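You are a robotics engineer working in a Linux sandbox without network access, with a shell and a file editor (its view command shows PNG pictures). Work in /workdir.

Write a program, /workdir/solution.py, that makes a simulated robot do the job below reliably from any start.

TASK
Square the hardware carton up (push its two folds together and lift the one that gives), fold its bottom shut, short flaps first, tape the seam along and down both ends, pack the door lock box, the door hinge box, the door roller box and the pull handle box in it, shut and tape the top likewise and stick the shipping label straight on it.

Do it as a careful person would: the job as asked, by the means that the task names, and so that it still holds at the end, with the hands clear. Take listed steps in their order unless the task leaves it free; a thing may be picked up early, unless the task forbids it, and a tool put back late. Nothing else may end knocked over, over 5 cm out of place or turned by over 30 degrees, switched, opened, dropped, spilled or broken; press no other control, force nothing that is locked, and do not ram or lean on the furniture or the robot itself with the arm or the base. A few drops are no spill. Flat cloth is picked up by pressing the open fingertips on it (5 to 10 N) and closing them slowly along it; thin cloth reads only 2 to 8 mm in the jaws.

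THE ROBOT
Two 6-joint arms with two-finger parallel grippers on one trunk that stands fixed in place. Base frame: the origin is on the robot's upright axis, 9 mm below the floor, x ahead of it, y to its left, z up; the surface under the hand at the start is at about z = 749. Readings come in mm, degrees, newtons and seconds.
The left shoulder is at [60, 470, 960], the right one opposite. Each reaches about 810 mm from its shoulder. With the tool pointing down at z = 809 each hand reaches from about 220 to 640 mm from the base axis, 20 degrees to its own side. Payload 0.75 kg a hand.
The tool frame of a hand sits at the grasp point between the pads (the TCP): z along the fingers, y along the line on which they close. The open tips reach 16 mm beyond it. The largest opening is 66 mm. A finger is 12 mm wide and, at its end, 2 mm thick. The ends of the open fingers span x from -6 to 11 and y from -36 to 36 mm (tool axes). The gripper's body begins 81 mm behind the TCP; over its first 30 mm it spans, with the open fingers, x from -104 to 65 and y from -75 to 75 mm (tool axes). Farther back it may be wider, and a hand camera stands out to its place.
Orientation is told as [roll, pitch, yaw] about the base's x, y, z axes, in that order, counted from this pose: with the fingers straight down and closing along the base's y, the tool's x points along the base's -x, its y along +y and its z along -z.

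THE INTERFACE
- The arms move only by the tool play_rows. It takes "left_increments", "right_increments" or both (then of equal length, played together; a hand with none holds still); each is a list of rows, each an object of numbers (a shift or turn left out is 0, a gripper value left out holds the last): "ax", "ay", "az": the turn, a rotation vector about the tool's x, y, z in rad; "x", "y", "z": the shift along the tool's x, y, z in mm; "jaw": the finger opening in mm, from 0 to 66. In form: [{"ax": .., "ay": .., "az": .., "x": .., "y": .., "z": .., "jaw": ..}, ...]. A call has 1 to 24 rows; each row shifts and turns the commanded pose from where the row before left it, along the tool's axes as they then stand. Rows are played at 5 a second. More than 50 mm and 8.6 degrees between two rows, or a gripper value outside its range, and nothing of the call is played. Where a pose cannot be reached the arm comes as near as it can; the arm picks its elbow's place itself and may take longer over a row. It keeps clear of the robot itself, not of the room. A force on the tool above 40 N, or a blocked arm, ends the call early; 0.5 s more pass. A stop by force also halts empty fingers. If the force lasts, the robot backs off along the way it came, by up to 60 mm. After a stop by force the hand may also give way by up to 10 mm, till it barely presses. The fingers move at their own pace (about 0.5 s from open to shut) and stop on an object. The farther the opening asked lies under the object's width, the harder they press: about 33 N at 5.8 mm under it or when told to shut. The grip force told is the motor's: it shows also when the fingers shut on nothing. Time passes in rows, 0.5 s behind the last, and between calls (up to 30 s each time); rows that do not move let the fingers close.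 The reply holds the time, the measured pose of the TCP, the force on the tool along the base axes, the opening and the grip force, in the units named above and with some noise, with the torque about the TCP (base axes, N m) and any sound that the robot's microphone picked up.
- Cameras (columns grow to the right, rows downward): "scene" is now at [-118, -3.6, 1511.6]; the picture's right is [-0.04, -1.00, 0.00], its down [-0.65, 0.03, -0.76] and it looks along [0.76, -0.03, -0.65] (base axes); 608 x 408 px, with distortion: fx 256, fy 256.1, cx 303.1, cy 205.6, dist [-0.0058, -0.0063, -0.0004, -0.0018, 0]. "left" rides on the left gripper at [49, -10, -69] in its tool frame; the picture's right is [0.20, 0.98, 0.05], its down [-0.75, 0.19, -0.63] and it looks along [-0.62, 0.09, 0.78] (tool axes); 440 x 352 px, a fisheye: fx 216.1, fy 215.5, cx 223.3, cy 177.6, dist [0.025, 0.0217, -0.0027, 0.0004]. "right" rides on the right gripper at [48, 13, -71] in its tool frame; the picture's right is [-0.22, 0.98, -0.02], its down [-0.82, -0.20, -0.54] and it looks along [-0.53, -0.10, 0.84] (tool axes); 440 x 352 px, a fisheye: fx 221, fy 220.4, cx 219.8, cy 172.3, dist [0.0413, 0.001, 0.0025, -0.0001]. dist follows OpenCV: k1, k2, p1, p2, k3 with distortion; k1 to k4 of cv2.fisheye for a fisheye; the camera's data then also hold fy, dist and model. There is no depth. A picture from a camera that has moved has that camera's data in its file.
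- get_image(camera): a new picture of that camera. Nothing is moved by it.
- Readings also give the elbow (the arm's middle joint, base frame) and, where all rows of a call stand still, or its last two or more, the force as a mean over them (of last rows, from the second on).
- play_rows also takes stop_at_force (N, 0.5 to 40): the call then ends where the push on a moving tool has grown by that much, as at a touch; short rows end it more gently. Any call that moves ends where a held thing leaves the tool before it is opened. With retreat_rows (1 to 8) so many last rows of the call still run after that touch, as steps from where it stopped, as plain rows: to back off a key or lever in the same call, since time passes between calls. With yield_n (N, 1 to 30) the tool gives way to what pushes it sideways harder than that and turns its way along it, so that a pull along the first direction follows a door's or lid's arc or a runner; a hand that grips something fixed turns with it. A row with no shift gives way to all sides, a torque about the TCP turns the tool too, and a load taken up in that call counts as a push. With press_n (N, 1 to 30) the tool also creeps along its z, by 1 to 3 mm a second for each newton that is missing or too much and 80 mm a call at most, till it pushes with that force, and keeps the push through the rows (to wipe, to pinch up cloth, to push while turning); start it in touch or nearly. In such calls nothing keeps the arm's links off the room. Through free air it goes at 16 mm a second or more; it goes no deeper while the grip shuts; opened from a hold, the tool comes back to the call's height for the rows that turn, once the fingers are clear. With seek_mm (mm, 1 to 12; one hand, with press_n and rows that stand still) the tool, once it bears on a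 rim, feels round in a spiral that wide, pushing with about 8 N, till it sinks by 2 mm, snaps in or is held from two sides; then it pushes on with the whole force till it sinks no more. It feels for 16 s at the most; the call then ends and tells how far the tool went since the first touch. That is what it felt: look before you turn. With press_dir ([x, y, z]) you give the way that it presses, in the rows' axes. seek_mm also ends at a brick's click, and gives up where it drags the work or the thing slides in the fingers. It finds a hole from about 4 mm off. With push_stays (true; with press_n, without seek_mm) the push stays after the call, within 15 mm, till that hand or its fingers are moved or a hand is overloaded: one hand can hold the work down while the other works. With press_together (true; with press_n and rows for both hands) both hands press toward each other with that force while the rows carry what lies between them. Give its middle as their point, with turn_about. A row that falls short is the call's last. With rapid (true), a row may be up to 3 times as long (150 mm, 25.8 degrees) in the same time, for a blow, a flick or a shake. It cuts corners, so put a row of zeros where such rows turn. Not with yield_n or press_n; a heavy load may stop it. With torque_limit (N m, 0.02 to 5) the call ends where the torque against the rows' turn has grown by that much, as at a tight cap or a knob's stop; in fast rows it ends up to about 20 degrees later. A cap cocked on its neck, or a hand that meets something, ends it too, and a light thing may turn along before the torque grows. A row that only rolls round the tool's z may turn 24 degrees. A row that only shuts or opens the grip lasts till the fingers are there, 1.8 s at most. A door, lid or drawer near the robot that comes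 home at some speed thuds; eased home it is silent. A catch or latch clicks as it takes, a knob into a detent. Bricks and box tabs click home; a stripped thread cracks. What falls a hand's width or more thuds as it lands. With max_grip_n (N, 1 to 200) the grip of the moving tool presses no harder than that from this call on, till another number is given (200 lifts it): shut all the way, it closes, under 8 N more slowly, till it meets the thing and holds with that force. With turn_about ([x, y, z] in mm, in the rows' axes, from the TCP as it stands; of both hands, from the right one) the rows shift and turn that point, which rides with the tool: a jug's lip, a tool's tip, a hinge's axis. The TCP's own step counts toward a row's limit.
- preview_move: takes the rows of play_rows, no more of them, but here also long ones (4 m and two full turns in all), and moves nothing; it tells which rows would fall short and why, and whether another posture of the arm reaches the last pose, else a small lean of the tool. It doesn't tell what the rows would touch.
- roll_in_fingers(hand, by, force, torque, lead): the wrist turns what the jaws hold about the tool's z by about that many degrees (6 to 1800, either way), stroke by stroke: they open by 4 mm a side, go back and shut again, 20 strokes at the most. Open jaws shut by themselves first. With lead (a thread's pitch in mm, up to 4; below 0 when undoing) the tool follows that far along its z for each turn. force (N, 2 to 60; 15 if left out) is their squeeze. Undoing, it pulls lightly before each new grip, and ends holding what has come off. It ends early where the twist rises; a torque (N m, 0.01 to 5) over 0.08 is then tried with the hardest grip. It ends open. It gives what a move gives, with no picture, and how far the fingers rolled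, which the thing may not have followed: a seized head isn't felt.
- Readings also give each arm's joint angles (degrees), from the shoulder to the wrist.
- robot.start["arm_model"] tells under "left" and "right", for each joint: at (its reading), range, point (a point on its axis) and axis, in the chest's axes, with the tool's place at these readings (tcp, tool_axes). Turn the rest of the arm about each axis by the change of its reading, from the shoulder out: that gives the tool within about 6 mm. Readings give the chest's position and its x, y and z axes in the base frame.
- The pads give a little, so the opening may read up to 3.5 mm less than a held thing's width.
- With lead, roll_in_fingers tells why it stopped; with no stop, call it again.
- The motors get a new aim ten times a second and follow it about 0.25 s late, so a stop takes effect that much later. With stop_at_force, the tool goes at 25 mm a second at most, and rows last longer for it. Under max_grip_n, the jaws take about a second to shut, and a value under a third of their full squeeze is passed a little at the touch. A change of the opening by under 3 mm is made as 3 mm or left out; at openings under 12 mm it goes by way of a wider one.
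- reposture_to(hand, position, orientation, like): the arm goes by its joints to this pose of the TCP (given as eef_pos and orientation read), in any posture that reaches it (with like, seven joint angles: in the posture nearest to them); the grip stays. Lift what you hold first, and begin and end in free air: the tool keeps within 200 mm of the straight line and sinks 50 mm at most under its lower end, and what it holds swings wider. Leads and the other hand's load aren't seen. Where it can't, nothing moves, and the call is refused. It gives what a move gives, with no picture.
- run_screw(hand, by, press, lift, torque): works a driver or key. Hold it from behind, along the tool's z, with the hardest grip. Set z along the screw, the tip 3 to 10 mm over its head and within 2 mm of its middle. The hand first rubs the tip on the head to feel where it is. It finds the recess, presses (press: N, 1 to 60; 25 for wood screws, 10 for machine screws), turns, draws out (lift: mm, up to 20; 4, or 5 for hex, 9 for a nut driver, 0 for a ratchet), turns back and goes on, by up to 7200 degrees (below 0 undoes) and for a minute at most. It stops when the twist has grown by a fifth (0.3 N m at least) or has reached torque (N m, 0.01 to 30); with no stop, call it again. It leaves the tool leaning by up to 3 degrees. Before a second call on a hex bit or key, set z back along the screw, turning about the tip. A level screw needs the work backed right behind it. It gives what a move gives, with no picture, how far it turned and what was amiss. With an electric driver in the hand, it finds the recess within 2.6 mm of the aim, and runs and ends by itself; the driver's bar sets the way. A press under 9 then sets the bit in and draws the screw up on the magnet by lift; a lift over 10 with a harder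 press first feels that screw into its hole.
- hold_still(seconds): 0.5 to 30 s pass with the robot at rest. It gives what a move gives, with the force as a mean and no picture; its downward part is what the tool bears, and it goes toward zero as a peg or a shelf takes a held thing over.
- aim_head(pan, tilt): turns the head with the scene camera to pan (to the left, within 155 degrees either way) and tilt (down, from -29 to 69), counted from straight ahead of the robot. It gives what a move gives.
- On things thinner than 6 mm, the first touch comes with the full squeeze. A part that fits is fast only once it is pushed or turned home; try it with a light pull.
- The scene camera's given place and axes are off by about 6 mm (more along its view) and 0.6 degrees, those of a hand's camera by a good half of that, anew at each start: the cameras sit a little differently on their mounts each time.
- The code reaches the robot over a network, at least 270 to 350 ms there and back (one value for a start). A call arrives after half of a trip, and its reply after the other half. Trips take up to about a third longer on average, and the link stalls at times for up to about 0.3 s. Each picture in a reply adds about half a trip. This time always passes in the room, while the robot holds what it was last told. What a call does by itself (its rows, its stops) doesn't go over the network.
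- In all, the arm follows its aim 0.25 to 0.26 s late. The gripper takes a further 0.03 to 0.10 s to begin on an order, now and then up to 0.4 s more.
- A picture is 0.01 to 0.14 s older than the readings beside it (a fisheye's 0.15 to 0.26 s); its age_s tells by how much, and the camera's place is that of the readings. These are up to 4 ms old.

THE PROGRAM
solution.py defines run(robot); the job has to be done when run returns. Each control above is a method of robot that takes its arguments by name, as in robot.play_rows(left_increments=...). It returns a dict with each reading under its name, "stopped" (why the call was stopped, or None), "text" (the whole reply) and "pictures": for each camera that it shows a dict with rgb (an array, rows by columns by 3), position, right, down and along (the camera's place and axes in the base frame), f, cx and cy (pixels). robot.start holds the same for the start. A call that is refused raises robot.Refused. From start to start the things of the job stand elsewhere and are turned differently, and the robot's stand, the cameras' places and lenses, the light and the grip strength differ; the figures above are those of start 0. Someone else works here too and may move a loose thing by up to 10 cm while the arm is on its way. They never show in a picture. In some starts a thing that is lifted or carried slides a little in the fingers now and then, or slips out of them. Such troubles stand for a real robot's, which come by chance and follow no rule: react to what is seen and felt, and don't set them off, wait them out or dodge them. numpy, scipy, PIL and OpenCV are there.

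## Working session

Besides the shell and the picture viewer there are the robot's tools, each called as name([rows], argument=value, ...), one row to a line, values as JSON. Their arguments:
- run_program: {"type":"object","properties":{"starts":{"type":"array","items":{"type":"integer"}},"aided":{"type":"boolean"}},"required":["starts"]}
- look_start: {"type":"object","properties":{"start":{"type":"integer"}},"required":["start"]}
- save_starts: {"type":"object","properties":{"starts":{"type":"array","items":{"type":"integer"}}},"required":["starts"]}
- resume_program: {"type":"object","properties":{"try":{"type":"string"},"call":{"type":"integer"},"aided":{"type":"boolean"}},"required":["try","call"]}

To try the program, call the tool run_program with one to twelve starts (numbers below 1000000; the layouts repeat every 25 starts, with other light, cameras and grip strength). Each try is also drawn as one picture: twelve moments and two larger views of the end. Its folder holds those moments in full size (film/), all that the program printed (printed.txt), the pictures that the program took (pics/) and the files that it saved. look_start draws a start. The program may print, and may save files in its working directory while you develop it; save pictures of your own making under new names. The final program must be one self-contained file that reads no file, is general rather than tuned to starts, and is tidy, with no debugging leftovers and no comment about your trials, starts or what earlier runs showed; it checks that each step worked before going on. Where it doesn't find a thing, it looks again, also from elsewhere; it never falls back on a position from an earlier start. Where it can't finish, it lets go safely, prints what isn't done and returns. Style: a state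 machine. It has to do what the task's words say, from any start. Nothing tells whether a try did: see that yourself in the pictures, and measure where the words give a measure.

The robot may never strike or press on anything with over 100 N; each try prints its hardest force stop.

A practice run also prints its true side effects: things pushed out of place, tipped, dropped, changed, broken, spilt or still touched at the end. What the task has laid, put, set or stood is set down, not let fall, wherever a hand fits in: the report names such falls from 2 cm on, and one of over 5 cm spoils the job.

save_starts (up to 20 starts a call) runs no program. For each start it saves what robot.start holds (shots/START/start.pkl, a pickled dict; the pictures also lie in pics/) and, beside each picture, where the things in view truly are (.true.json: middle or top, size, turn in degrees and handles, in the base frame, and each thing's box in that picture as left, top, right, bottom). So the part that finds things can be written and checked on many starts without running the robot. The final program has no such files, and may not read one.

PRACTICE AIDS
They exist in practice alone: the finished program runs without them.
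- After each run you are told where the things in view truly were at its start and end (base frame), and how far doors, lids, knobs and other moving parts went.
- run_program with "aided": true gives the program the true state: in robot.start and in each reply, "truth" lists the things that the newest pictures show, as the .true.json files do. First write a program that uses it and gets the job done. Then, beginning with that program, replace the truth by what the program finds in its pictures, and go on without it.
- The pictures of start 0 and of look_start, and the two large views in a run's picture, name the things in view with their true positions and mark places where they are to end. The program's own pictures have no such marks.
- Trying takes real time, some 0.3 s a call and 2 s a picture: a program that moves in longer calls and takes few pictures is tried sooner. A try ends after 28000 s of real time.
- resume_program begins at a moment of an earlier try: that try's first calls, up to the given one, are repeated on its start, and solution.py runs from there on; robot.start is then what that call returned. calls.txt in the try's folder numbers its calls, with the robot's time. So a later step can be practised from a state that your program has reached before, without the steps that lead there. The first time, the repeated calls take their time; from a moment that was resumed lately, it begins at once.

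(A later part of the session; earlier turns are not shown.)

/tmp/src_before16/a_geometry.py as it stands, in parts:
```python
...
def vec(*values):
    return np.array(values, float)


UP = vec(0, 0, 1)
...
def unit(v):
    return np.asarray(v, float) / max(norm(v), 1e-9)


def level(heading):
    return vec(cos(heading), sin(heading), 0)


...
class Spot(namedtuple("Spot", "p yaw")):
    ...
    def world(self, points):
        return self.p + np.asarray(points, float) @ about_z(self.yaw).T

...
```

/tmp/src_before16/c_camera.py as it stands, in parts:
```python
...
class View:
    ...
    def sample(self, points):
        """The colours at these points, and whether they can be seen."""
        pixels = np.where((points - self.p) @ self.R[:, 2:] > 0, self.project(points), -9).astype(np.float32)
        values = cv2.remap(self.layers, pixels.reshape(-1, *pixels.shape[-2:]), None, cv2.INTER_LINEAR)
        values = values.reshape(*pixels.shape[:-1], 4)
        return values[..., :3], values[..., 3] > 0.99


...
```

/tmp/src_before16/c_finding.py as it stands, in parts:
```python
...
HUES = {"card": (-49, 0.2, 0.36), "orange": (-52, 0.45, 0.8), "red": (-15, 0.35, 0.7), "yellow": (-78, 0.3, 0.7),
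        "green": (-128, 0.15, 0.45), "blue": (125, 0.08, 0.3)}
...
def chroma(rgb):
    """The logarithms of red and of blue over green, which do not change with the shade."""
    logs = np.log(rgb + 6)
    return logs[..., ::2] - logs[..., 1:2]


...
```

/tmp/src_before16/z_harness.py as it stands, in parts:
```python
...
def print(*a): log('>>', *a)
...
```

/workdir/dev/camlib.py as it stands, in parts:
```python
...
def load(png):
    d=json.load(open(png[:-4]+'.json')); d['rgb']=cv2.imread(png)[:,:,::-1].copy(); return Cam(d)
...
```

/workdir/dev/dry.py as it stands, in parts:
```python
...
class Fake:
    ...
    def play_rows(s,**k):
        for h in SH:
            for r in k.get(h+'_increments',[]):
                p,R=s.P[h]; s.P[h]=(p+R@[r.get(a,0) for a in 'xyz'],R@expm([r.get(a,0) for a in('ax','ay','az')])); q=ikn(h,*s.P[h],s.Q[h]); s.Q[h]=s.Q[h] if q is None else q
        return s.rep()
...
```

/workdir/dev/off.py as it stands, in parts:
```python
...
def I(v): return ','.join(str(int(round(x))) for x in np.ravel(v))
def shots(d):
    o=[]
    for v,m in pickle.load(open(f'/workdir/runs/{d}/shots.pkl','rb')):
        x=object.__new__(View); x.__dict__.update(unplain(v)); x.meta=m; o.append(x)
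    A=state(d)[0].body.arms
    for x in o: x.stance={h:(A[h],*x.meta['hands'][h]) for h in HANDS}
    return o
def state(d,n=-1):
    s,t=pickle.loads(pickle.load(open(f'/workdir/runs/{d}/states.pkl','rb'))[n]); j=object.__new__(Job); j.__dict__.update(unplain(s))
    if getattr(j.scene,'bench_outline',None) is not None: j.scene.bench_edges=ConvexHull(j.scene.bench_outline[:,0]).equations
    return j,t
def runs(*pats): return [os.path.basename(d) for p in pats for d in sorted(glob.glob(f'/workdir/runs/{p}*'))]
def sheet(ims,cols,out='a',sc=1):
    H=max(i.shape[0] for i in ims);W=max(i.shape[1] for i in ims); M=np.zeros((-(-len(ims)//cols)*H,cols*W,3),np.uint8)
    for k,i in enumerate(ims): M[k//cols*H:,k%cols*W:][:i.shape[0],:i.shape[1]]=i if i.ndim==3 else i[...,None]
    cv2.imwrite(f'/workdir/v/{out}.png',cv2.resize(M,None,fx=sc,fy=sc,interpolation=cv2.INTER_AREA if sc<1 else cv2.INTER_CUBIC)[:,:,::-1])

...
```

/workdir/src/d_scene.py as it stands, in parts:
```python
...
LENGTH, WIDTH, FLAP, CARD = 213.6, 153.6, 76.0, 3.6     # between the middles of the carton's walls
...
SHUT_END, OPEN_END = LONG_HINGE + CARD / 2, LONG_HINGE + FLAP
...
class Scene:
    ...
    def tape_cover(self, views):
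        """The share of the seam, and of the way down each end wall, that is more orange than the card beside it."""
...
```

```bash
cd /workdir && for d in runs/12[4-6]_* runs/133*; do grep -B1 "rip.*R-12[0-9],[-0-9]*,[12]\?[0-9]$" $d/log.txt | grep -v "^--" | paste - - | sed -e 's/<<[^>]*>>//g' -e 's/#[0-9]* |r [-0-9,]*//g' -e "s|^|${d#runs/*start}|" | tr -s ' \t' ' '; done | cut -c1-150; sed -n '/^class GunHold/,/^GUN_HOLD/p' src/f_paths.py
```

```text
21 g21.8 G153,33,136 a49 R-121,2,37 g23.5 G153,58,129 a50 R-120,-6,11
21 f2,-12,-3 g21.8 C 389,-15,788 y156 w88 G148,32,137 a47 R-121,1,42 e2,-2,2 g23.5 G145,57,134 a47 R-121,-1,16
22 g21.7 G130,34,150 a40 R-123,0,39 e7,-4,1 g24.2 C 388,-34,871 y-27 w87 G130,59,144 a41 R-121,-8,11
22 f2,-12,-4 g21.7 G121,33,163 a36 R-126,9,42 e3,-2,0 g23.9 G122,58,157 a37 R-122,-2,12
57 g21.6 G149,30,125 a49 R-124,7,42 e7,-3,2 g23.0 G149,52,120 a50 R-120,1,18
57 f3,-16,-3 g21.6 G150,31,124 a50 R-124,-1,43 e5,-2,4 g23.0 G146,54,123 a50 R-121,-2,19
59 g21.8 G153,32,135 a48 R-121,5,44 e2,-1,4 g23.5 G150,58,131 a49 R-121,2,18
63 g21.7 G148,33,131 a48 R-123,8,42 e9,-4,2 g24.2 G149,64,121 a50 R-122,-3,11
63 f3,-15,-4 g21.7 G145,33,133 a47 R-121,-2,41 e7,-3,1 g24.5 G146,63,122 a49 R-122,-11,11
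65 e-2,-2,0 g21.8 G125,30,159 a38 R-127,-1,41 e7,-5,2 g23.6 C 378,-32,866 y-22 w87 G122,54,156 a37 R-121,-5,14
65 g22.0 G132,34,157 a39 R-122,1,36 e1,-2,3 g24.4 G136,59,146 a41 R-123,-12,10
75 e-1,-1,-3 g21.6 G154,33,129 a49 R-122,1,37 e2,-3,4 g23.5 G153,56,125 a50 R-120,-2,15
75 f3,-14,-3 g21.6 G151,32,131 a49 R-121,1,44 e0,-2,4 g23.2 G147,53,129 a48 R-120,3,20
78 g21.6 G146,31,135 a47 R-121,6,43 e4,-4,3 g23.4 G147,56,127 a49 R-121,-5,17
78 f3,-14,-3 g21.6 G146,31,137 a47 R-121,8,42 e1,-2,3 g23.4 G144,54,134 a47 R-120,6,19
83 g21.7 G142,34,134 a45 R-122,8,42 e5,-3,1 g23.6 G141,59,128 a47 R-121,1,13
83 f2,-21,-6 g21.7 G130,34,147 a40 R-121,9,43 e2,-3,3 g23.2 G126,56,145 a40 R-121,5,18
85 g21.8 G153,34,131 a49 R-123,6,42 e8,-4,3 g24.1 G155,63,121 a52 R-121,-7,12
85 f2,-22,-4 g21.8 G153,32,133 a49 R-123,1,43 e7,-2,4 f-2,-18,-2 g24.1 G152,64,124 a51 R-122,-9,13
87 g21.8 G151,34,129 a49 R-121,0,39 e3,-2,2 g23.4 G149,59,123 a50 R-121,-5,14
87 f4,-18,-4 g21.8 G148,34,136 a47 R-122,4,43 e1,-3,3 g22.9 G145,54,134 a46 R-121,2,19
92 f3,-18,-4 g21.7 G147,32,144 a45 R-123,1,42 e5,-3,4 g23.2 C 368,22,790 y150 w89 G145,55,141 a45 R-121,-4,18
93 g21.6 G135,31,135 a44 R-122,4,41 e4,-3,2 g23.4 G133,52,132 a44 R-120,0,17
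93 f1,-13,-2 g21.6 G136,32,136 a44 R-122,4,43 e2,-3,3 g23.1 G135,53,133 a45 R-120,1,18
95 g21.8 G151,30,132 a49 R-121,1,42 e9,-4,2 g25.0 G154,67,117 a52 R-122,-15,10
95 g21.8 G147,31,132 a47 R-121,2,43 e8,-2,2 g25.4 G150,69,117 a51 R-123,-16,8
101 g21.6 G138,31,144 a43 R-122,4,42 e6,-1,1 g23.2 C 360,2,873 y-26 w87 G138,55,138 a44 R-121,-1,15
101 f4,-19,-4 g21.6 G128,31,155 a38 R-122,1,42 e1,-4,-2 f-3,-12,-2 g22.8 G123,52,154 a37 R-120,-1,15
104 f4,-16,-3 g21.6 G144,35,135 a47 R-123,5,41 e-1,-3,0 g22.8 G141,54,135 a46 R-121,3,16
105 g21.6 G152,29,130 a49 R-121,8,42 e5,-2,1 g23.8 G155,60,118 a52 R-121,-6,13
105 e0,-3,4 f3,-14,-3 g21.6 G152,30,130 a49 R-120,1,46 e3,-4,3 g24.1 G153,60,121 a51 R-121,-9,15
116 e0,-1,-4 g21.6 G150,33,131 a48 R-121,2,38 e5,-2,1 g23.7 G150,60,123 a50 R-122,-3,13
116 f2,-20,-4 g21.6 G153,34,130 a49 R-121,0,41 e3,-4,3 f-1,-15,-2 g23.9 G151,62,123 a50 R-122,-8,13
119 g21.7 G148,25,130 a48 R-120,6,43 e3,-3,2 g23.5 G150,52,120 a51 R-121,-5,17
119 f2,-13,-3 g21.7 G145,26,132 a48 R-121,3,44 e1,-3,5 g23.2 C 387,-19,797 y151 w88 G142,50,129 a48 R-121,0,20
121 g21.8 G145,32,136 a47 R-122,4,39 e4,-2,3 g23.3 G142,56,132 a47 R-121,0,15
121 g21.8 G143,33,136 a46 R-122,5,43 e3,-3,4 g23.3 G143,56,131 a47 R-121,0,18
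122 g21.8 G152,31,129 a49 R-125,4,40 e6,-3,2 g23.1 G151,58,122 a50 R-122,-3,14
122 g21.8 G149,31,131 a48 R-122,5,44 e1,-2,2 g23.1 G147,55,127 a48 R-121,2,17
123 g21.7 G137,31,137 a44 R-126,7,41 e4,-2,2 g22.9 G134,53,135 a43 R-122,6,17
123 f3,-19,-5 g21.7 G137,30,139 a44 R-122,6,43 e1,-3,0 g23.2 G137,54,134 a44 R-121,0,14
124 g21.8 G151,35,130 a48 R-122,1,41 e8,-4,3 g24.8 C 382,6,863 y-30 w87 G153,67,119 a51 R-123,-11,10
124 f3,-16,-3 g21.8 G147,33,138 a46 R-122,3,42 e7,-4,1 g24.8 G150,67,124 a48 R-122,-11,9
213 g21.8 G147,32,131 a48 R-124,5,42 e6,-4,3 g23.1 G148,56,123 a50 R-121,-6,16
213 f3,-17,-4 g21.8 G139,32,139 a45 R-123,2,44 e2,-3,5 g23.1 G137,54,136 a45 R-121,0,20
215 g21.8 G144,31,139 a45 R-128,0,39 e9,-4,1 g24.4 G148,62,126 a48 R-124,-17,10
215 f3,-13,-3 g21.8 G135,31,148 a41 R-126,-7,40 e7,-6,1 g24.6 G140,62,135 a44 R-124,-25,9
215 f3,-12,-2 g21.8 G147,30,135 a47 R-122,-4,43 e10,-5,3 g25.2 G150,66,119 a51 R-123,-21,11
220 g21.8 G153,35,132 a49 R-120,4,37 e1,-1,3 g23.1 G151,55,129 a49 R-121,1,14
220 f2,-12,-4 g21.8 G132,30,148 a40 R-121,3,43 g23.1 G130,53,145 a40 R-121,-1,15
222 g21.6 G151,33,128 a49 R-122,10,40 e4,-4,2 g23.7 G149,59,123 a50 R-122,3,13
222 f2,-13,-4 g21.6 G147,32,134 a47 R-122,6,43 e4,-2,3 g24.0 G147,61,125 a49 R-123,-2,14
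222 f2,-12,-4 g21.6 G147,32,132 a47 R-123,1,42 e3,-2,2 g23.4 G144,56,128 a47 R-121,-1,17
222 f2,-12,-2 g21.6 G152,34,130 a48 R-124,3,41 e4,-3,1 g23.7 G153,61,121 a50 R-123,-7,12
class GunHold(namedtuple("GunHold", "p R")):
    """The pose of the gun in the tool frame."""

    def aim(self, roller, R, force=(0, 0, 0), **more):
        """The handle gives between the pads, so the hand turns further by as much."""
        tool = R @ self.R.T
        across = R[:, 1] @ (force + GUN_WEIGHT * (1 - GUN_MASS_CENTRE[0] / GUN_GRIP[0]) * UP)
        give = from_rotvec(np.clip(GUN_GIVE * across * abs(across), -6, 6) * R[:, 2])
        return Aim(roller - tool @ self.p, give @ tool, 0, np.r_[force, np.cross(tool @ self.p / 1000, force)], **more)

    def slipped(self, along, across, turn):
        """The hold after the handle has slid and turned between the pads."""
        R = self.R @ about_y(turn)
        return GunHold(self.p + self.R @ (GUN_GRIP + (along, 0, across)) - R @ GUN_GRIP, R)

    def outline(self):
        return self.p + GUN_HEAD @ self.R.T


SWIVEL, GUN_GIVE = 40, 0.3      # degrees; degrees per squared newton across the roller
GUN_HOLD = GunHold(TIP * UP - about_z(180) @ about_y(SWIVEL - 180) @ GUN_GRIP, about_z(180) @ about_y(SWIVEL - 180))
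```

```bash
cd /workdir && sed -n '1,100p' src/e_body.py; sed -n '/def relax/,$p' src/b_arm.py; grep -l "Setback in take_gun" runs/*/log.txt
```

```text
# ------------------------------------------------------------------------------------------------------ motion

class Body:
    """The robot's arms and cameras, in true coordinates."""

    def __init__(self, robot):
        self.robot = robot
        self.readings = dict(robot.start)
        self.sounds = Counter()
        self.arms = {hand: Arm(hand) for hand in HANDS}
        self.mounts = {camera: np.zeros(6) for camera in (*HANDS, SCENE)}
        for hand in HANDS:
            self.restart(hand)

    def call(self, control, **arguments):
        try:
            reply = getattr(self.robot, control)(**arguments)
        except self.robot.Refused as refusal:
            raise Setback(f"{control} was refused: {refusal}") from refusal
        self.readings.update(reply)
        self.sounds.update(word for line in reply["text"].splitlines() if line.startswith("heard")
                           for word in re.findall(r"\w+", line))
        return reply

    def joints(self, hand):
        arm = self.arms[hand]
        coarse = np.delete(self.readings[f"{hand}_joint angles"], 2) * arm.signs
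        R = Rotation.from_euler("xyz", self.readings[f"{hand}_orientation"], degrees=True).as_matrix() @ TOOL_DOWN
        fine = arm.nearest(arm.inverse(vec(*self.readings[f"{hand}_eef_pos"]), R), coarse)
        return coarse if fine is None else fine

    def restart(self, hand):
        """After a stop the robot commands the pose that it measures."""
        self.arms[hand].start_at(self.joints(hand))

    def reposture(self, hand, q, pose):
        orientation = Rotation.from_matrix(pose[1] @ TOOL_DOWN).as_euler("xyz", degrees=True)
        self.call("reposture_to", hand=hand, position=pose[0].tolist(), orientation=orientation.tolist(),
                  like=np.insert(q * self.arms[hand].signs, 2, 0).tolist())

    def anchor(self, hand):
        """Rows are relative. In free air, this makes the robot's command equal to the one reckoned here."""
        self.reposture(hand, self.arms[hand].q, self.arms[hand].sent)

    def pose(self, hand):
        return self.arms[hand].pose(self.joints(hand))

    def aim(self, hand):
        return self.arms[hand].pose(self.arms[hand].q)

    def tip(self, hand):
        pose = self.pose(hand)
        return pose.p + TIP * pose.R[:, 2]

    def above_aim(self, hand):
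        return self.pose(hand).p[2] - self.aim(hand).p[2]

    def gap(self, hand):
        return self.readings[f"{hand}_finger_gap"]

    def wait(self, seconds):
        self.call("hold_still", seconds=seconds)

    def look(self, *cameras):
        views = []
        for camera in cameras:
            picture = self.call("get_image", camera=camera)["pictures"][camera]
            stance = {hand: (arm, self.joints(hand), self.gap(hand)) for hand, arm in self.arms.items()}
            views.append(View(camera, picture, stance))
            views[-1].place(self.mounts[camera])
        return views

    def play(self, tracks, **options):
        """Plays one list of (joints, wrench, opening) a hand, a row each."""
        count = max(map(len, tracks.values()))
        tracks = {hand: track + track[-1:] * (count - len(track)) for hand, track in tracks.items()}
        for first in range(0, count, 24):
            rows = {f"{hand}_increments": [self.arms[hand].row_to(*step) for step in track[first:first + 24]]
                    for hand, track in tracks.items()}
            reply = self.call("play_rows", **rows, **options)
            stopped = reply["stopped"] or " ".join(line for line in reply["text"].splitlines() if "out of reach" in line)
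            if stopped:
                for hand in tracks:
                    self.restart(hand)
                raise (Slip if "left the tool" in stopped else Setback)(stopped)

    def move(self, paths, speed=120, **options):
        """Takes each hand through its aims along straight lines, in step with the other. None waits a step."""
        tracks = {hand: [(self.arms[hand].q, self.arms[hand].wrench, None)] for hand in paths}
        for aims in itertools.zip_longest(*paths.values()):
            legs = {hand: self.arms[hand].within_reach(aim) for hand, aim in zip(paths, aims) if aim}
            count = max(self.arms[hand].rows_needed(tracks[hand][-1][0], aim, speed) for hand, aim in legs.items())
            for hand, track in tracks.items():
                if hand not in legs:
                    track += track[-1:] * count
                    continue
                (q, wrench, _), aim = track[-1], legs[hand]
                goal = np.zeros(6) if aim.force is None else np.r_[aim.force, 0, 0, 0][:6]
                track += zip(self.arms[hand].line(q, aim, count), np.linspace(wrench, goal, count + 1)[1:], [aim.jaw] * count)
    def relax(self):
        """At rest there is no friction to overcome, and aiming beyond it only adds to the force that the robot reads."""
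        self.trend = np.zeros(6)

    def bent_alike(self, q):
        return min(q[4] * np.sign(self.q[4]), abs(self.q[4])) >= STRAIGHT

    def links(self, q):
        waist = about_z(q[0])
        upper = waist @ about_y(q[1])
        fore = upper @ about_y(q[2])
        rolled = fore @ about_z(q[3])
        bent = rolled @ about_y(q[4])
        elbow = self.shoulder + upper @ ELBOW
        return waist, upper, fore, rolled, bent, bent @ about_z(q[5]), elbow, elbow + FOREARM * fore[:, 2]

    def forward(self, q):
        *_, tool, _, wrist = self.links(q)
        return wrist + WRIST_TO_TCP * tool[:, 2], tool

    def inverse(self, p, R):
        wrist = p - WRIST_TO_TCP * R[:, 2] - self.shoulder
        upper, crook = norm(ELBOW), atan2(ELBOW[0], ELBOW[2])
        cos_bend = (wrist @ wrist - upper ** 2 - FOREARM ** 2) / (2 * upper * FOREARM)
        if abs(cos_bend) > 0.998:
            return []
        bend = math.degrees(math.acos(cos_bend))
        lean = atan2(norm(wrist[:2]), wrist[2]) - atan2(FOREARM * sin(bend), upper + FOREARM * cos_bend)
        arm = vec(heading_of(wrist), lean - crook, bend + crook)
        M = (about_z(arm[0]) @ about_y(lean + bend)).T @ R
        roll, pitch, twist = heading_of(M[:, 2]), atan2(norm(M[:2, 2]), M[2, 2]), atan2(M[2, 1], -M[2, 0])
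        return [wrap(vec(*arm, roll, pitch, twist)), wrap(vec(*arm, roll + 180, -pitch, twist + 180))]

    @staticmethod
    def nearest(postures, near):
        return min((near + wrap(q - near) for q in postures), key=lambda q: abs(q - near).sum(), default=None)

    def set_offsets(self, offsets):
        """The readings are trimmed so that the joints' errors leave the tool in place at the arm's home pose."""
        home = self.shoulder + (340, 0, -60)
        self.offsets = offsets
        self.shift = home - self.forward(self.inverse(home, TOOL_DOWN)[0] + offsets)[0]

    def pose(self, q):
        """Where the tool truly is at these joint readings."""
        p, R = self.forward(q + self.offsets)
        return Aim(p + self.shift, R)

    def spheres(self, q, jaw):
        """Centres and radii of spheres that cover the arm and its hand."""
        pose, (*_, elbow, wrist) = self.pose(q), self.links(q + self.offsets)
        hand = [(0, side * (jaw / 2 + out), z, radius) for side in (-1, 1) for out, z, radius in
                ((1, 12, 8), (3, 3, 10), (6, -9, 13), (9, -23, 17), (14, -40, 23), (17, -62, 28))]
        hand += [(0, y, -92, 26) for y in (-60, -30, 30, 60)] + [(x, 0, -120, 36) for x in (-85, -45, 0)]
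        hand = np.array(hand + [(55, 0, -92, 24), (0, 0, -160, 42)])
        links = np.r_[np.linspace(self.shoulder, elbow, 10), np.linspace(elbow, wrist, 10)]
        return np.r_[pose.p + hand[:, :3] @ pose.R.T, links], np.r_[hand[:, 3], [50] * len(links)]

    def postures(self, pose):
        return [q - self.offsets for q in self.inverse(pose[0] - self.shift, pose[1])]

    def within_reach(self, aim):
        """The aim, leaned about the tool's working end as far as it takes for the wrist to get there."""
        end = self.load.tip if self.load else TIP * UP
        point, lever = aim.p + aim.R @ end, aim.R @ (end + WRIST_TO_TCP * UP)
        outward = point - self.shift - self.shoulder
        for lean in np.arange(0, 14, 0.5):
            turn = from_rotvec(lean * unit(np.cross(lever, outward)))
            if norm(outward - turn @ lever) < REACH:
                break
        return aim.but(p=point - turn @ aim.R @ end, R=turn @ aim.R)

    def ease(self, aims, q):
        """How far a path begun at q keeps from joint limits, a straight wrist, and the stand as the robot reckons it."""
        least = math.inf
        for a, b in zip([aims[0], *aims], aims):
            count = 1 + int(max(norm(a.p - b.p) / 50, norm(a.R - b.R) / 0.3))
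            for i in range(count):
                q = self.nearest(self.postures(b if i + 1 == count else blend(a, b, (i + 1) / count)), q)
                if q is None:
                    return -99.0
                least = min(least, (q - JOINT_LOW).min(), (JOINT_HIGH - q).min(), abs(q[4]) - 6)
            if b.p[0] < 380 and b.p[2] < 860:
                least = min(least, clearance(hand_points(self.forward(q)), [STAND]) + 3)
        return least

    def best_ease(self, aims):
        return max((self.ease(aims, q) for q in self.postures(aims[0])), default=-99.0)

    def line(self, q, aim, count):
        """So many postures that take the tool straight from q to the aim."""
        start, way = self.pose(q), [q]
        for i in range(count):
            way.append(self.nearest(self.postures(blend(start, aim, (i + 1) / count)), way[-1]))
            if way[-1] is None or abs(way[-1]).max() > 195:
                raise Setback(f"the {self.name} hand cannot reach {np.round(aim.p)}")
        return way[1:]

    def rows_needed(self, q, aim, speed):
        start = self.pose(q)
        return math.ceil(max(aim.rows, 5 * norm(aim.p - start.p) / (aim.speed or speed), norm(to_rotvec(start.R.T @ aim.R)) / 7.2,
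                             4 * abs(np.diff([q, *self.line(q, aim, 4)], axis=0)).max() / 12) - 0.01)

    def statics(self, q):
        """The tool's Jacobian (per m and radian), and the torques of the arm's own weight."""
        waist, upper, fore, rolled, bent, tool, elbow, wrist = self.links(q)
        axes = np.array([UP, waist[:, 1], waist[:, 1], fore[:, 2], rolled[:, 1], tool[:, 2]])
        pivots = np.array([self.shoulder, self.shoulder, elbow, wrist, wrist, wrist])
        masses = ((0.799, self.shoulder + upper @ (20.7, 0, 226.5)), (0.793, elbow + fore @ (0, 0, 105.7)),
                  (0.322, elbow + rolled @ (0, 6.8, 251.3)), (0.415, wrist + bent @ (-10.6, 0, 46.7)),
                  (0.846, wrist + tool @ (-18.2, 0, 110)))
        torques = np.zeros(6)
        for joints, (mass, centre) in enumerate(masses, 2):
            lever = (centre - pivots[:joints]) / 1000
            torques[:joints] += 9.81 * mass * (axes[:joints, 1] * lever[:, 0] - axes[:joints, 0] * lever[:, 1])
        return np.r_[np.cross(axes, (wrist + WRIST_TO_TCP * tool[:, 2] - pivots) / 1000).T, axes.T], torques

    def row_to(self, q, wrench, jaw):
        """The next row. It aims beyond q by as much as the soft joints give to weight, friction and the wrench."""
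        self.trend = np.clip(self.trend + (q - self.q) * 4, -1, 1)
        self.q, self.wrench = q, wrench
        if self.load:
            weight, centre, _ = self.load
            wrench = wrench + weight * np.r_[UP, np.cross(self.pose(q).R @ centre / 1000, UP)]
        jacobian, torques = self.statics(q + self.offsets)
        p, R = self.forward(q - SAG * torques + LAG * self.trend + jacobian.T @ wrench / STIFFNESS)
        sent_p, sent_R = self.sent
        shift, turn = sent_R.T @ (p - sent_p), to_rotvec(sent_R.T @ R)
        shift, turn = shift / max(1, norm(shift) / 49.5), turn / max(1, norm(turn) / 8.5)
        self.sent = sent_p + sent_R @ shift, sent_R @ from_rotvec(turn)
        row = dict(zip(("x", "y", "z", "ax", "ay", "az"), np.r_[shift, np.radians(turn)].tolist()))
        if jaw is not None:
            self.jaw = row["jaw"] = float(jaw)
        return row

runs/109_start20/log.txt
runs/117_start64/log.txt
```

```bash
cd /workdir && grep -h "Setback in take_gun" runs/*/log.txt | cut -c1-150; sed -n '205,226p' runs/132_start213/calls.txt | awk '{printf "%s:%s:%s ", $1,$2,substr($4,1,1)}'; cat > solution.py <<'E'
def run(robot):
    s = robot.start
    print(s['stopped'], s['left_eef_pos'], s['left_ft_force'], s['right_eef_pos'], s['right_finger_gap'])
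    s = robot.hold_still(seconds=1)
    print(s['left_eef_pos'], s['left_ft_force'])
    s = robot.play_rows(left_increments=[{'x': 0}, {'x': 0}, {'x': 0}])
    print(s['left_eef_pos'], s['left_ft_force'])
    robot.aim_head(pan=150, tilt=-20)
E
```

```text
 >> Setback in take_gun: stopped in row 8 (right hand): the held thing left the tool; the commanded pose is now the measured one
 >> Setback in take_gun: stopped in row 15 (right hand): the held thing left the tool; the commanded pose is now the measured one
205:422.9:g 206:423.4:g 207:425.0:p 208:430.6:p 209:434.4:p 210:435.8:p 211:437.1:p 212:438.9:p 213:440.7:p 214:441.8:r 215:443.6:p 216:443.9:g 217:444.4:g 218:445.8:p 219:446.1:g 220:446.6:g 221:448.2:p 222:454.1:p 223:458.1:p 224:459.6:p 225:461.0:p 226:465.5:p 
```

```bash
cd /workdir && for r in 109_start20 117_start64; do grep -B9 -A24 "Setback in take_gun" runs/$r/log.txt | grep "|l\|Setback\|==\|b=\|t=" | cut -c1-210; echo; done
```

```text
 #336 |l 353,-8,848 e4,2,0 f-10,14,23   bt=90
 #337 |l 352,-9,848 e4,2,0 f-9,14,25 |r 366,-101,918
 == take_gun @340 t=739
 >> Setback in take_gun: stopped in row 8 (right hand): the held thing left the tool; the commanded pose is now the measured one
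 == take_gun @352 t=766
 == take_gun @355 t=768
 == tape @363 t=786
 #369 |l 353,-10,851 e4,1,2 |r 495,-62,992 e-2,1,-2 g22.0  <<heard: rip>>  G144,24,134 a47 R121,6,9
 #371 |l 355,-9,850 e6,1,2 |r 402,-11,1048 e3,-2,3 f6,9,6 g21.7  <<heard: rip, rip>>  G144,31,133 a47 R56,5,67
 #372 |l 406,41,856 e6,3,7  G144,31,133 a47 R57,5,67
 #375 |l 405,40,853 e5,2,5 |r 190,109,1008 e12,-4,1 f2,-13,-4 g21.7  G144,30,133 a47 R-97,3,67

 #195 |l 348,-3,980 e-4,-4,-1   bb=46
 #196 |l 350,-16,928 e8,4,1 f-8,12,20   bb=89
 #197 |l 350,-18,928 e7,2,1 f-5,6,20 |r 377,-109,996  C 364,-14,872 y-22 w87   bt=-2 ft=3
 == take_gun @200 t=395
 #206 |r 455,-441,900 e-8,3,-9 g4.6  STOP stopped in row 15 (right hand): the held thing left the tool; the commanded pose is now the measured one   fb=88  [tape 452,-457,775 y-17 t0]
 >> Setback in take_gun: stopped in row 15 (right hand): the held thing left the tool; the commanded pose is now the measured one
 == take_gun @211 t=421
 == take_gun @214 t=423
 == tape @222 t=441
 #227 |l 352,-18,931 e10,2,4 |r 485,-48,1070 e-7,5,-2 f-4,-10,-10 g22.3  <<heard: rip>>  C 353,-8,872 y-21 w87   bb=86  G153,18,129 a50 R120,1,9
 #229 |l 350,-18,931 e8,2,4 |r 410,-25,1114 e19,-14,-10 f14,8,3 g22.4  <<heard: rip>>  C 347,-6,872 y-22 w88  G152,16,134 a49 R116,-7,56
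 #230 |l 388,39,933 e2,2,6  <<heard: rip>>  C 303,11,873 y-20 w88  G149,32,133 a48 R119,-1,46
 #231 |l 387,41,930 e1,3,3 |r 240,55,1129 e0,1,5 g21.7  <<heard: snap>>  C 292,43,872 y-6 w88  G149,29,136 a48 R-7,-10,69
 #232 |l 387,41,930 e1,3,3 |r 162,85,1092 g21.7  <<heard: rip>>  G149,30,135 a48 R-16,-15,69
```

resume_program(try="132_start213", call=209)

```text
start 213: the program ran to its end; ended at 441 s after 3 calls; force stops 0; side effects: hp carton front bottom is still touched; hp carton back bottom is still touched; picture: runs/134_start213/film.png
truly, at the start (base frame, mm): hardware carton middle [456.0, 25.0, 751.0], turned -99.0 degrees; door lock box middle [640.0, 269.0, 767.0], turned -22.0 degrees; hardware carton inside top [412.0, 33.0, 828.0], turned -99.0 degrees; door hinge box middle [646.0, 86.0, 764.0], turned -88.0 degrees; door roller box middle [470.0, 232.0, 768.0], turned -98.0 degrees; pull handle box middle [317.0, 213.0, 763.0], turned 124.0 degrees; shipping label middle [586.0, -340.0, 824.0], turned -86.0 degrees; hardware carton back bottom flap middle [345.0, -108.0, 760.0], turned to 0.0 degrees (shut 90.0, open 0.0); hardware carton back wall middle [432.0, -122.0, 760.0], turned to 178.0 degrees (shut 90.0, open 0.0); hardware carton front bottom flap middle [369.0, 40.0, 751.0], turned to 0.0 degrees (shut 90.0, open 0.0); hardware carton back top flap middle [520.0, -137.0, 760.0], turned to 0.0 degrees (shut 90.0, open 0.0); hardware carton left bottom flap middle [378.0, 69.0, 758.0], turned to 0.0 degrees (shut 90.0, open 0.0); hardware carton left wall middle [461.0, 55.0, 758.0], turned to 2.0 degrees (shut 90.0, open 0.0); hardware carton front top flap middle [544.0, 11.0, 751.0], turned to 0.0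 degrees (shut 90.0, open 0.0); hardware carton left top flap middle [545.0, 41.0, 758.0], turned to 0.0 degrees (shut 90.0, open 0.0); label feeder middle [612.0, -338.0, 787.0], turned -86.0 degrees
truly, at the end (base frame, mm): hardware carton middle [327.0, -71.0, 876.0], turned -27.0 degrees; door lock box middle [417.0, 355.0, 767.0], turned -90.0 degrees; door roller box middle [500.0, 353.0, 768.0], turned -89.0 degrees; pull handle box middle [338.0, 348.0, 763.0], turned 91.0 degrees; shipping label middle [586.0, -340.0, 824.0], turned -86.0 degrees; hardware carton back bottom flap middle [385.0, 29.0, 927.0], turned to 88.7 degrees (shut 90.0, open 0.0); hardware carton front bottom flap middle [344.0, -37.0, 928.0], turned to 87.9 degrees (shut 90.0, open 0.0); hardware carton left bottom flap middle [302.0, 26.0, 923.0], turned to 89.6 degrees (shut 90.0, open 0.0); hardware carton back wall middle [402.0, 63.0, 876.0], turned to 92.6 degrees (shut 90.0, open 0.0); hardware carton left wall middle [269.0, 44.0, 876.0], turned to 87.4 degrees (shut 90.0, open 0.0); red tape gun middle [478.0, -498.0, 778.0], turned -51.0 degrees; hardware carton back top flap middle [402.0, 63.0, 787.0], turned to -0.6 degrees (shut 90.0, open 0.0); hardware carton left top flap middle [269.0, 44.0, 791.0], turned to 0.0 degrees (shut 90.0, open 0.0); hardware carton front top flap middle [328.0, -70.0, 787.0], turned to 2.5 degrees (shut 90.0, open 0.0); hardware carton right top flap middle [460.0, -52.0, 791.0], turned to -0.0 degrees (shut 90.0, open 0.0); label feeder middle [612.0, -338.0, 787.0], turned -86.0 degrees
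truly, parts that move: hardware carton back bottom flap turns from 90 (shut) to 0 (open) degrees: 0 at the start, -1.6 to 90.2 on the way, 88.7 at the end; hardware carton back wall turns from 90 (shut) to 0 (open) degrees: 178 at the start, 45 to 178 on the way, 92.6 at the end; hardware carton front bottom flap turns from 90 (shut) to 0 (open) degrees: 0 at the start, 0 to 90.3 on the way, 87.9 at the end; hardware carton back top flap turns from 90 (shut) to 0 (open) degrees: 0 at the start, -0.6 to 6.1 on the way, -0.6 at the end; hardware carton left bottom flap turns from 90 (shut) to 0 (open) degrees: 0 at the start, 0 to 104.6 on the way, 89.6 at the end; hardware carton left wall turns from 90 (shut) to 0 (open) degrees: 2 at the start, 2 to 135 on the way, 87.4 at the end; hardware carton front top flap turns from 90 (shut) to 0 (open) degrees: 0 at the start, -3.8 to 2.5 on the way, 2.5 at the end; hardware carton left top flap turns from 90 (shut) to 0 (open) degrees: 0 at the start, 0 to 0 on the way, 0 at the end
stopped in row 11 (right hand): the held thing left the tool; the commanded pose is now the measured one [340.1, 6.3, 928.4] [-0.8, 1.2, 2.1] [480.1, -495.0, 884.5] 0.0
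[340.1, 6.3, 928.7] [-0.7, 1.7, 1.8]
[340.1, 6.3, 928.7] [-0.8, 2.6, 2.2]
```

```bash
cd /workdir && sed -n '/def start_at/,/def relax/p' src/b_arm.py; sed -n '/def sample/,/^$/p' src/c_camera.py; cat > dev/tc.py <<'E'
exec(open('/workdir/dev/off.py').read())
import pickle
D=[]
for d in runs('11[7-9]','12[0-6]','133'):
    try: S=shots(d); ST=pickle.load(open(f'runs/{d}/states.pkl','rb'))
    except Exception as e: continue
    V=[v for v in S if v.meta['state']=='check_tape']
    for i in range(0,len(V)-2,3):
        vs=V[i:i+3]; n=vs[0].meta['n']; k=min([k for k in ST if k>=n],default=-1)
        j,_=state(d,k); c=j.scene.carton
        across=np.arange(-60,61,4); rec={}
        faces={'top':(UP,[[(x,y,SHUT_END) for y in across] for x in range(-90,91,5)])}
        for end in (-1,1): faces[end]=(end*c.x,[[(end*LENGTH/2,y,SHUT_END-drop) for y in across] for drop in range(4,100,2)])
        for f,(normal,P) in faces.items():
            P=c.world(P)
            for v in vs:
                co=unit(v.p-P[0,15])@normal
                if co>.25: rec[f,v.camera]=(co,*v.sample(P))
        D.append((d,n,len(j.packed),rec))
pickle.dump(D,open('/tmp/tc.pkl','wb')); print(len(D))
E
python3 dev/tc.py
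```

```text
    def start_at(self, q):
        self.q, self.sent, self.wrench, self.trend = q, self.forward(q), np.zeros(6), np.zeros(6)

    def relax(self):
    def sample(self, points):
        """The colours at these points, and whether they can be seen."""
        pixels = np.where((points - self.p) @ self.R[:, 2:] > 0, self.project(points), -9).astype(np.float32)
        values = cv2.remap(self.layers, pixels.reshape(-1, *pixels.shape[-2:]), None, cv2.INTER_LINEAR)
        values = values.reshape(*pixels.shape[:-1], 4)
        return values[..., :3], values[..., 3] > 0.99

80
```

```bash
cd /workdir && cat > dev/tc2.py <<'E'
exec(open('/workdir/dev/off.py').read())
D=pickle.load(open('/tmp/tc.pkl','rb'))
ims=[]
for d,n,p,rec in D[-42:]:
    col=[]
    for k in (('top','scene'),(-1,'left'),(1,'right')):
        if k not in rec: col.append(np.zeros((48,31,3))); continue
        co,rgb,kn=rec[k]; rgb=rgb*(110/np.median(rgb[...,1])); rgb[~kn]=(0,0,90); col.append(rgb)
    im=cv2.resize(np.vstack(col).clip(0,255).astype(np.uint8),(96,330),interpolation=cv2.INTER_LINEAR); cv2.putText(im,d.replace('_start',' '),(2,12),0,.4,(0,0,255),1); im[:,-3:]=0
    ims.append(im)
sheet(ims,14)
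for name,dirn in (('orange',level(-52)[:2]),('red',np.array([1.,0])),('mid',level(-25)[:2])):
  print(name)
  for k in (('top','scene'),('top','left'),('top','right'),(-1,'left'),(-1,'scene'),(1,'right')):
    pos=[];neg=[]
    for d,n,p,rec in D:
        if k not in rec: continue
        co,rgb,kn=rec[k]; o=chroma(cv2.blur(rgb.astype(np.float32),(5,3)))@dirn
        ref=np.median(o[:,[1,3,5,25,27,29]],axis=1)
        c=(o[:,15] if k[0]=='top' else o[:,10:21].max(1))-ref
        pos.append(np.percentile(c if k[0]=='top' else c[4:17],30))
        if k[0]!='top' and not p: neg.append(np.percentile(c[34:46],30))
    print(k,len(pos),np.sort(pos)[:6].round(2)*100,np.median(pos).round(2),'neg',np.sort(neg)[-4:].round(2)*100)
E
python3 dev/tc2.py
```

```text
orange
('top', 'scene') 80 [ 3. 25. 29. 30. 30. 30.] 0.49 neg []
('top', 'left') 80 [-5.  1. 13. 26. 28. 30.] 0.45 neg []
('top', 'right') 80 [-47. -41. -38. -36. -35. -34.] -0.13 neg []
(-1, 'left') 80 [0. 1. 1. 2. 2. 3.] 0.56 neg [3. 3. 3. 4.]
(-1, 'scene') 80 [-1. -0.  0.  5.  6.  8.] 0.25 neg [4. 5. 6. 6.]
(1, 'right') 80 [15. 20. 20. 21. 23. 26.] 0.35 neg [1. 1. 2. 2.]
red
('top', 'scene') 80 [ 2. 17. 17. 19. 19. 19.] 0.22 neg []
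('top', 'left') 80 [-0.  2. 10. 14. 15. 16.] 0.21 neg []
('top', 'right') 80 [-24. -20. -16. -16. -15. -14.] 0.01 neg []
(-1, 'left') 80 [-0.  0.  1.  1.  1.  2.] 0.27 neg [2. 2. 2. 3.]
(-1, 'scene') 80 [-1. -0.  1.  2.  6.  8.] 0.17 neg [2. 2. 3. 5.]
(1, 'right') 80 [16. 16. 18. 18. 18. 18.] 0.22 neg [1. 1. 1. 1.]
mid
('top', 'scene') 80 [ 2. 27. 27. 28. 29. 29.] 0.39 neg []
('top', 'left') 80 [-3.  2. 13. 25. 25. 26.] 0.36 neg []
('top', 'right') 80 [-34. -32. -31. -28. -27. -25.] -0.07 neg []
(-1, 'left') 80 [0. 0. 1. 1. 2. 2.] 0.46 neg [2. 3. 3. 4.]
(-1, 'scene') 80 [-1. -0.  1.  2.  7. 12.] 0.23 neg [3. 3. 5. 5.]
(1, 'right') 80 [17. 21. 21. 24. 24. 25.] 0.32 neg [1. 1. 1. 1.]
```

View /workdir/v/a.png

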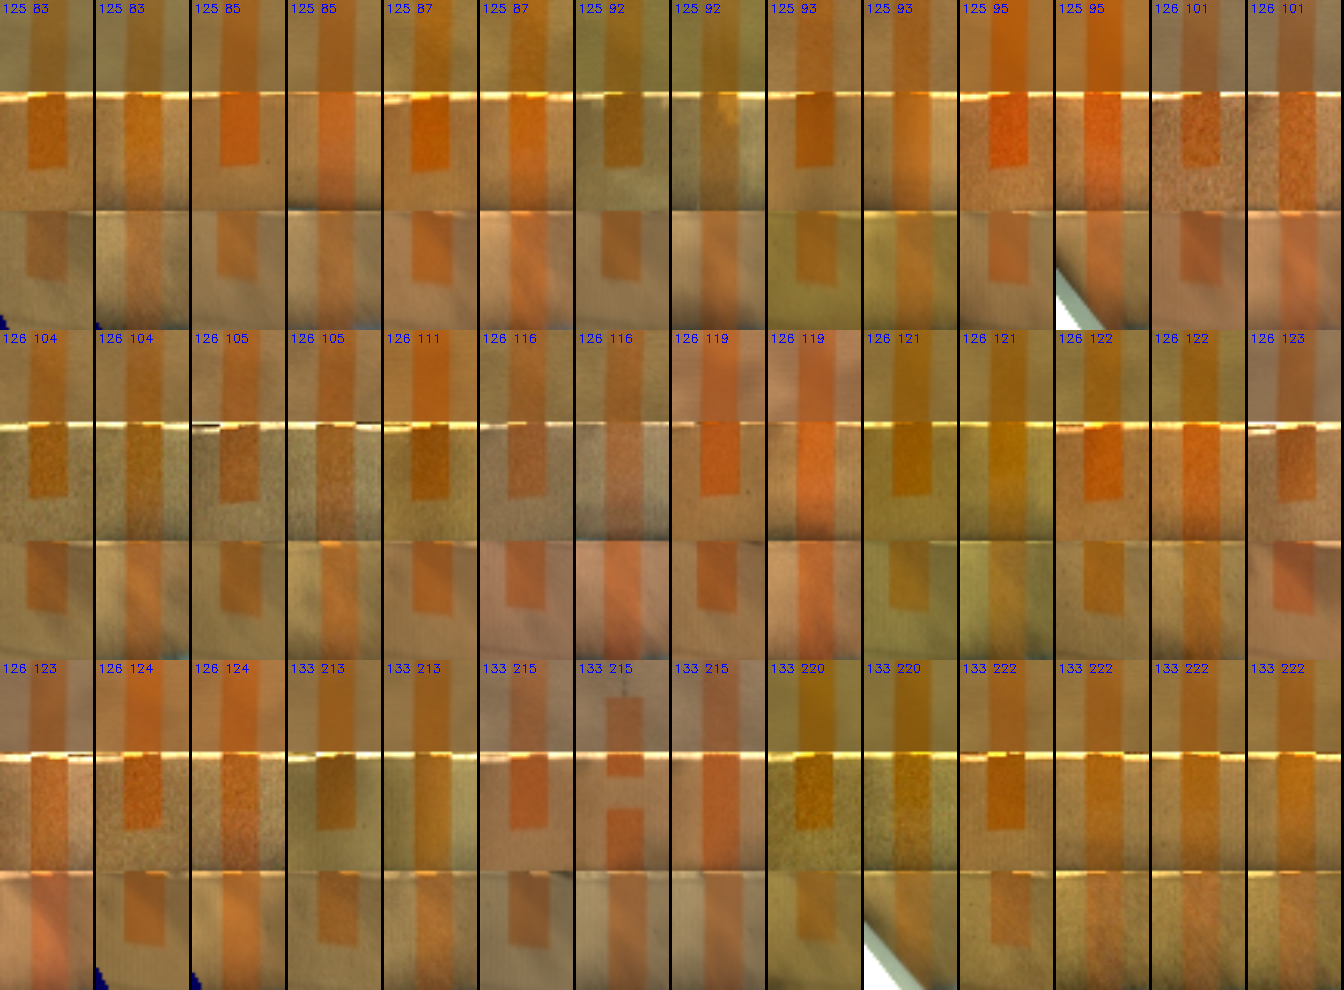

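```bash
cd /workdir && ./ed d <<'E'
        """The share of the seam, and of the way down each end wall, that is more orange than the card beside it."""
        across, covers = (-52, -42, -8, 8, 42, 52), []
=>
        """The share of the seam, and of the way down each end wall, that is redder than the card beside it."""
        across, covers = vec(-56, -48, -40, -10, -5, 0, 5, 10, 40, 48, 56), []
====
                    orange = chroma(rgb) @ level(HUES["orange"][0])[:2]
                    taped |= known.all(1) & (orange[:, 2:4].min(1) - np.median(orange[:, [0, 1, 4, 5]], axis=1) > 0.15)
=>
                    middle, sides = (np.median(chroma(rgb)[:, part, 0], axis=1) for part in (abs(across) < 24, abs(across) > 24))
                    taped |= known.all(1) & (middle - sides > 0.1)
E
cat > dev/tc3.py <<'E'
exec(open('/workdir/dev/off.py').read())
C=Counter()
for d in runs('11[7-9]','12[0-6]','133'):
    try: S=shots(d); ST=pickle.load(open(f'runs/{d}/states.pkl','rb'))
    except Exception as e: continue
    V=[v for v in S if v.meta['state']=='check_tape']
    for i in range(0,len(V)-2,3):
        vs=V[i:i+3]; n=vs[0].meta['n']; k=min([k for k in ST if k>=n],default=-1)
        j,_=state(d,k); r=I(100*np.array(j.scene.tape_cover(vs))); C[r]+=1
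        if r!='100,100,100': print(d,n,r,getattr(j,'strip_is_whole',None))
print(C)
E
python3 dev/tc3.py; sed -n '/def turn_over/,/def spread_flaps/p' src/g_job.py; sed -n '/def find_carton/,/def tape_cover/p' src/d_scene.py; grep -n "def watching" -A12 src/f_paths.py
```

```text
117_start52 225 100,29,100 False
117_start52 285 100,43,100 False
117_start52 512 100,0,100 True
117_start57 363 100,0,100 False
117_start57 423 100,71,100 True
117_start57 483 100,57,100 False
133_start215 405 62,57,100 False
Counter({'100,100,100': 73, '100,0,100': 2, '100,29,100': 1, '100,43,100': 1, '100,71,100': 1, '100,57,100': 1, '62,57,100': 1})
    def turn_over(self):
        body, scene = self.body, self.scene
        carton, goal = self.placed_carton(45), self.work_place.raised(SHUT_END)
        take, turn, leave = turning_over(carton, goal)
        self.travel(take, turn, leave)
        if self.has_moved(scene.find_carton, carton):
            return "turn_over"
        body.move(take)
        body.move(turn, 70)
        scene.carton, scene.upright, scene.flaps = goal, True, [0] * 4
        body.move(leave, 60)
        return "spread_flaps"

    def spread_flaps(self):
    def find_carton(self, views):
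        """Finds the standing carton, how far it is out of square, and how far its upper flaps are folded."""
        lower = 90 if self.upright else 0
        height = SHUT_END if self.upright else OPEN_END
        loose = not self.upright and max(self.flaps) < 60
        walls = np.r_[lattice(np.linspace(-100, 100, 5), (-72, 72)), lattice((-102, 102), (-36, 0, 36))]
        walls = walls @ (level(0)[:2], level(90 + self.skew)[:2])
        marks = [("card", 4, walls), ("card", height + 44, walls), ("not card", 0, walls * (1.16, 1.24))]
        spot, views = self.search("carton", [marks], views, self.carton, 45)
        self.carton, self.skew, *flaps = self.settle(
            lambda skew, *flaps: carton_shape(skew, flaps, lower),
            [self.on_bench(start).raised(height) for start in (self.carton, spot)],
            views, "card", more=[self.skew * loose, *np.minimum(self.flaps, 85)], spread=[3 * loose, 12, 12, 12, 12])
        # A flap may be hidden in the outline, but it does not fold by itself.
        self.flaps = [angle if before > 20 else min(angle, 20) for angle, before in zip(flaps, self.flaps)]
        return self.carton

    def tape_cover(self, views):
9:def watching(point, heading, distance=340, pitch=40):
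10-    """The aim from which a hand's camera sees a point just below the fingers."""
11-    R = pointing(heading, pitch + 15)
12-    return Aim(point - distance * pointing(heading, pitch)[:, 2] - R @ (49, 0, -70), R, OPEN)
13-
14-
15-def dragging(points, R, weight):
16-    """The shut fingers press on a thing at the first point and take it along to the others."""
17-    press = -7 * UP
18-    pull = press + 0.25 * (7 + weight) * unit(points[-1] - points[0])
19-    return [tip_at(points[0] + 50 * UP, R), tip_at(points[0] + 8 * UP, R), tip_at(points[0], R, force=press, rows=3),
20-            *(tip_at(point, R, force=pull, speed=60) for point in points),
21-            tip_at(points[-1], R, force=press, rows=2), tip_at(points[-1] + 50 * UP, R, rows=3)]
```

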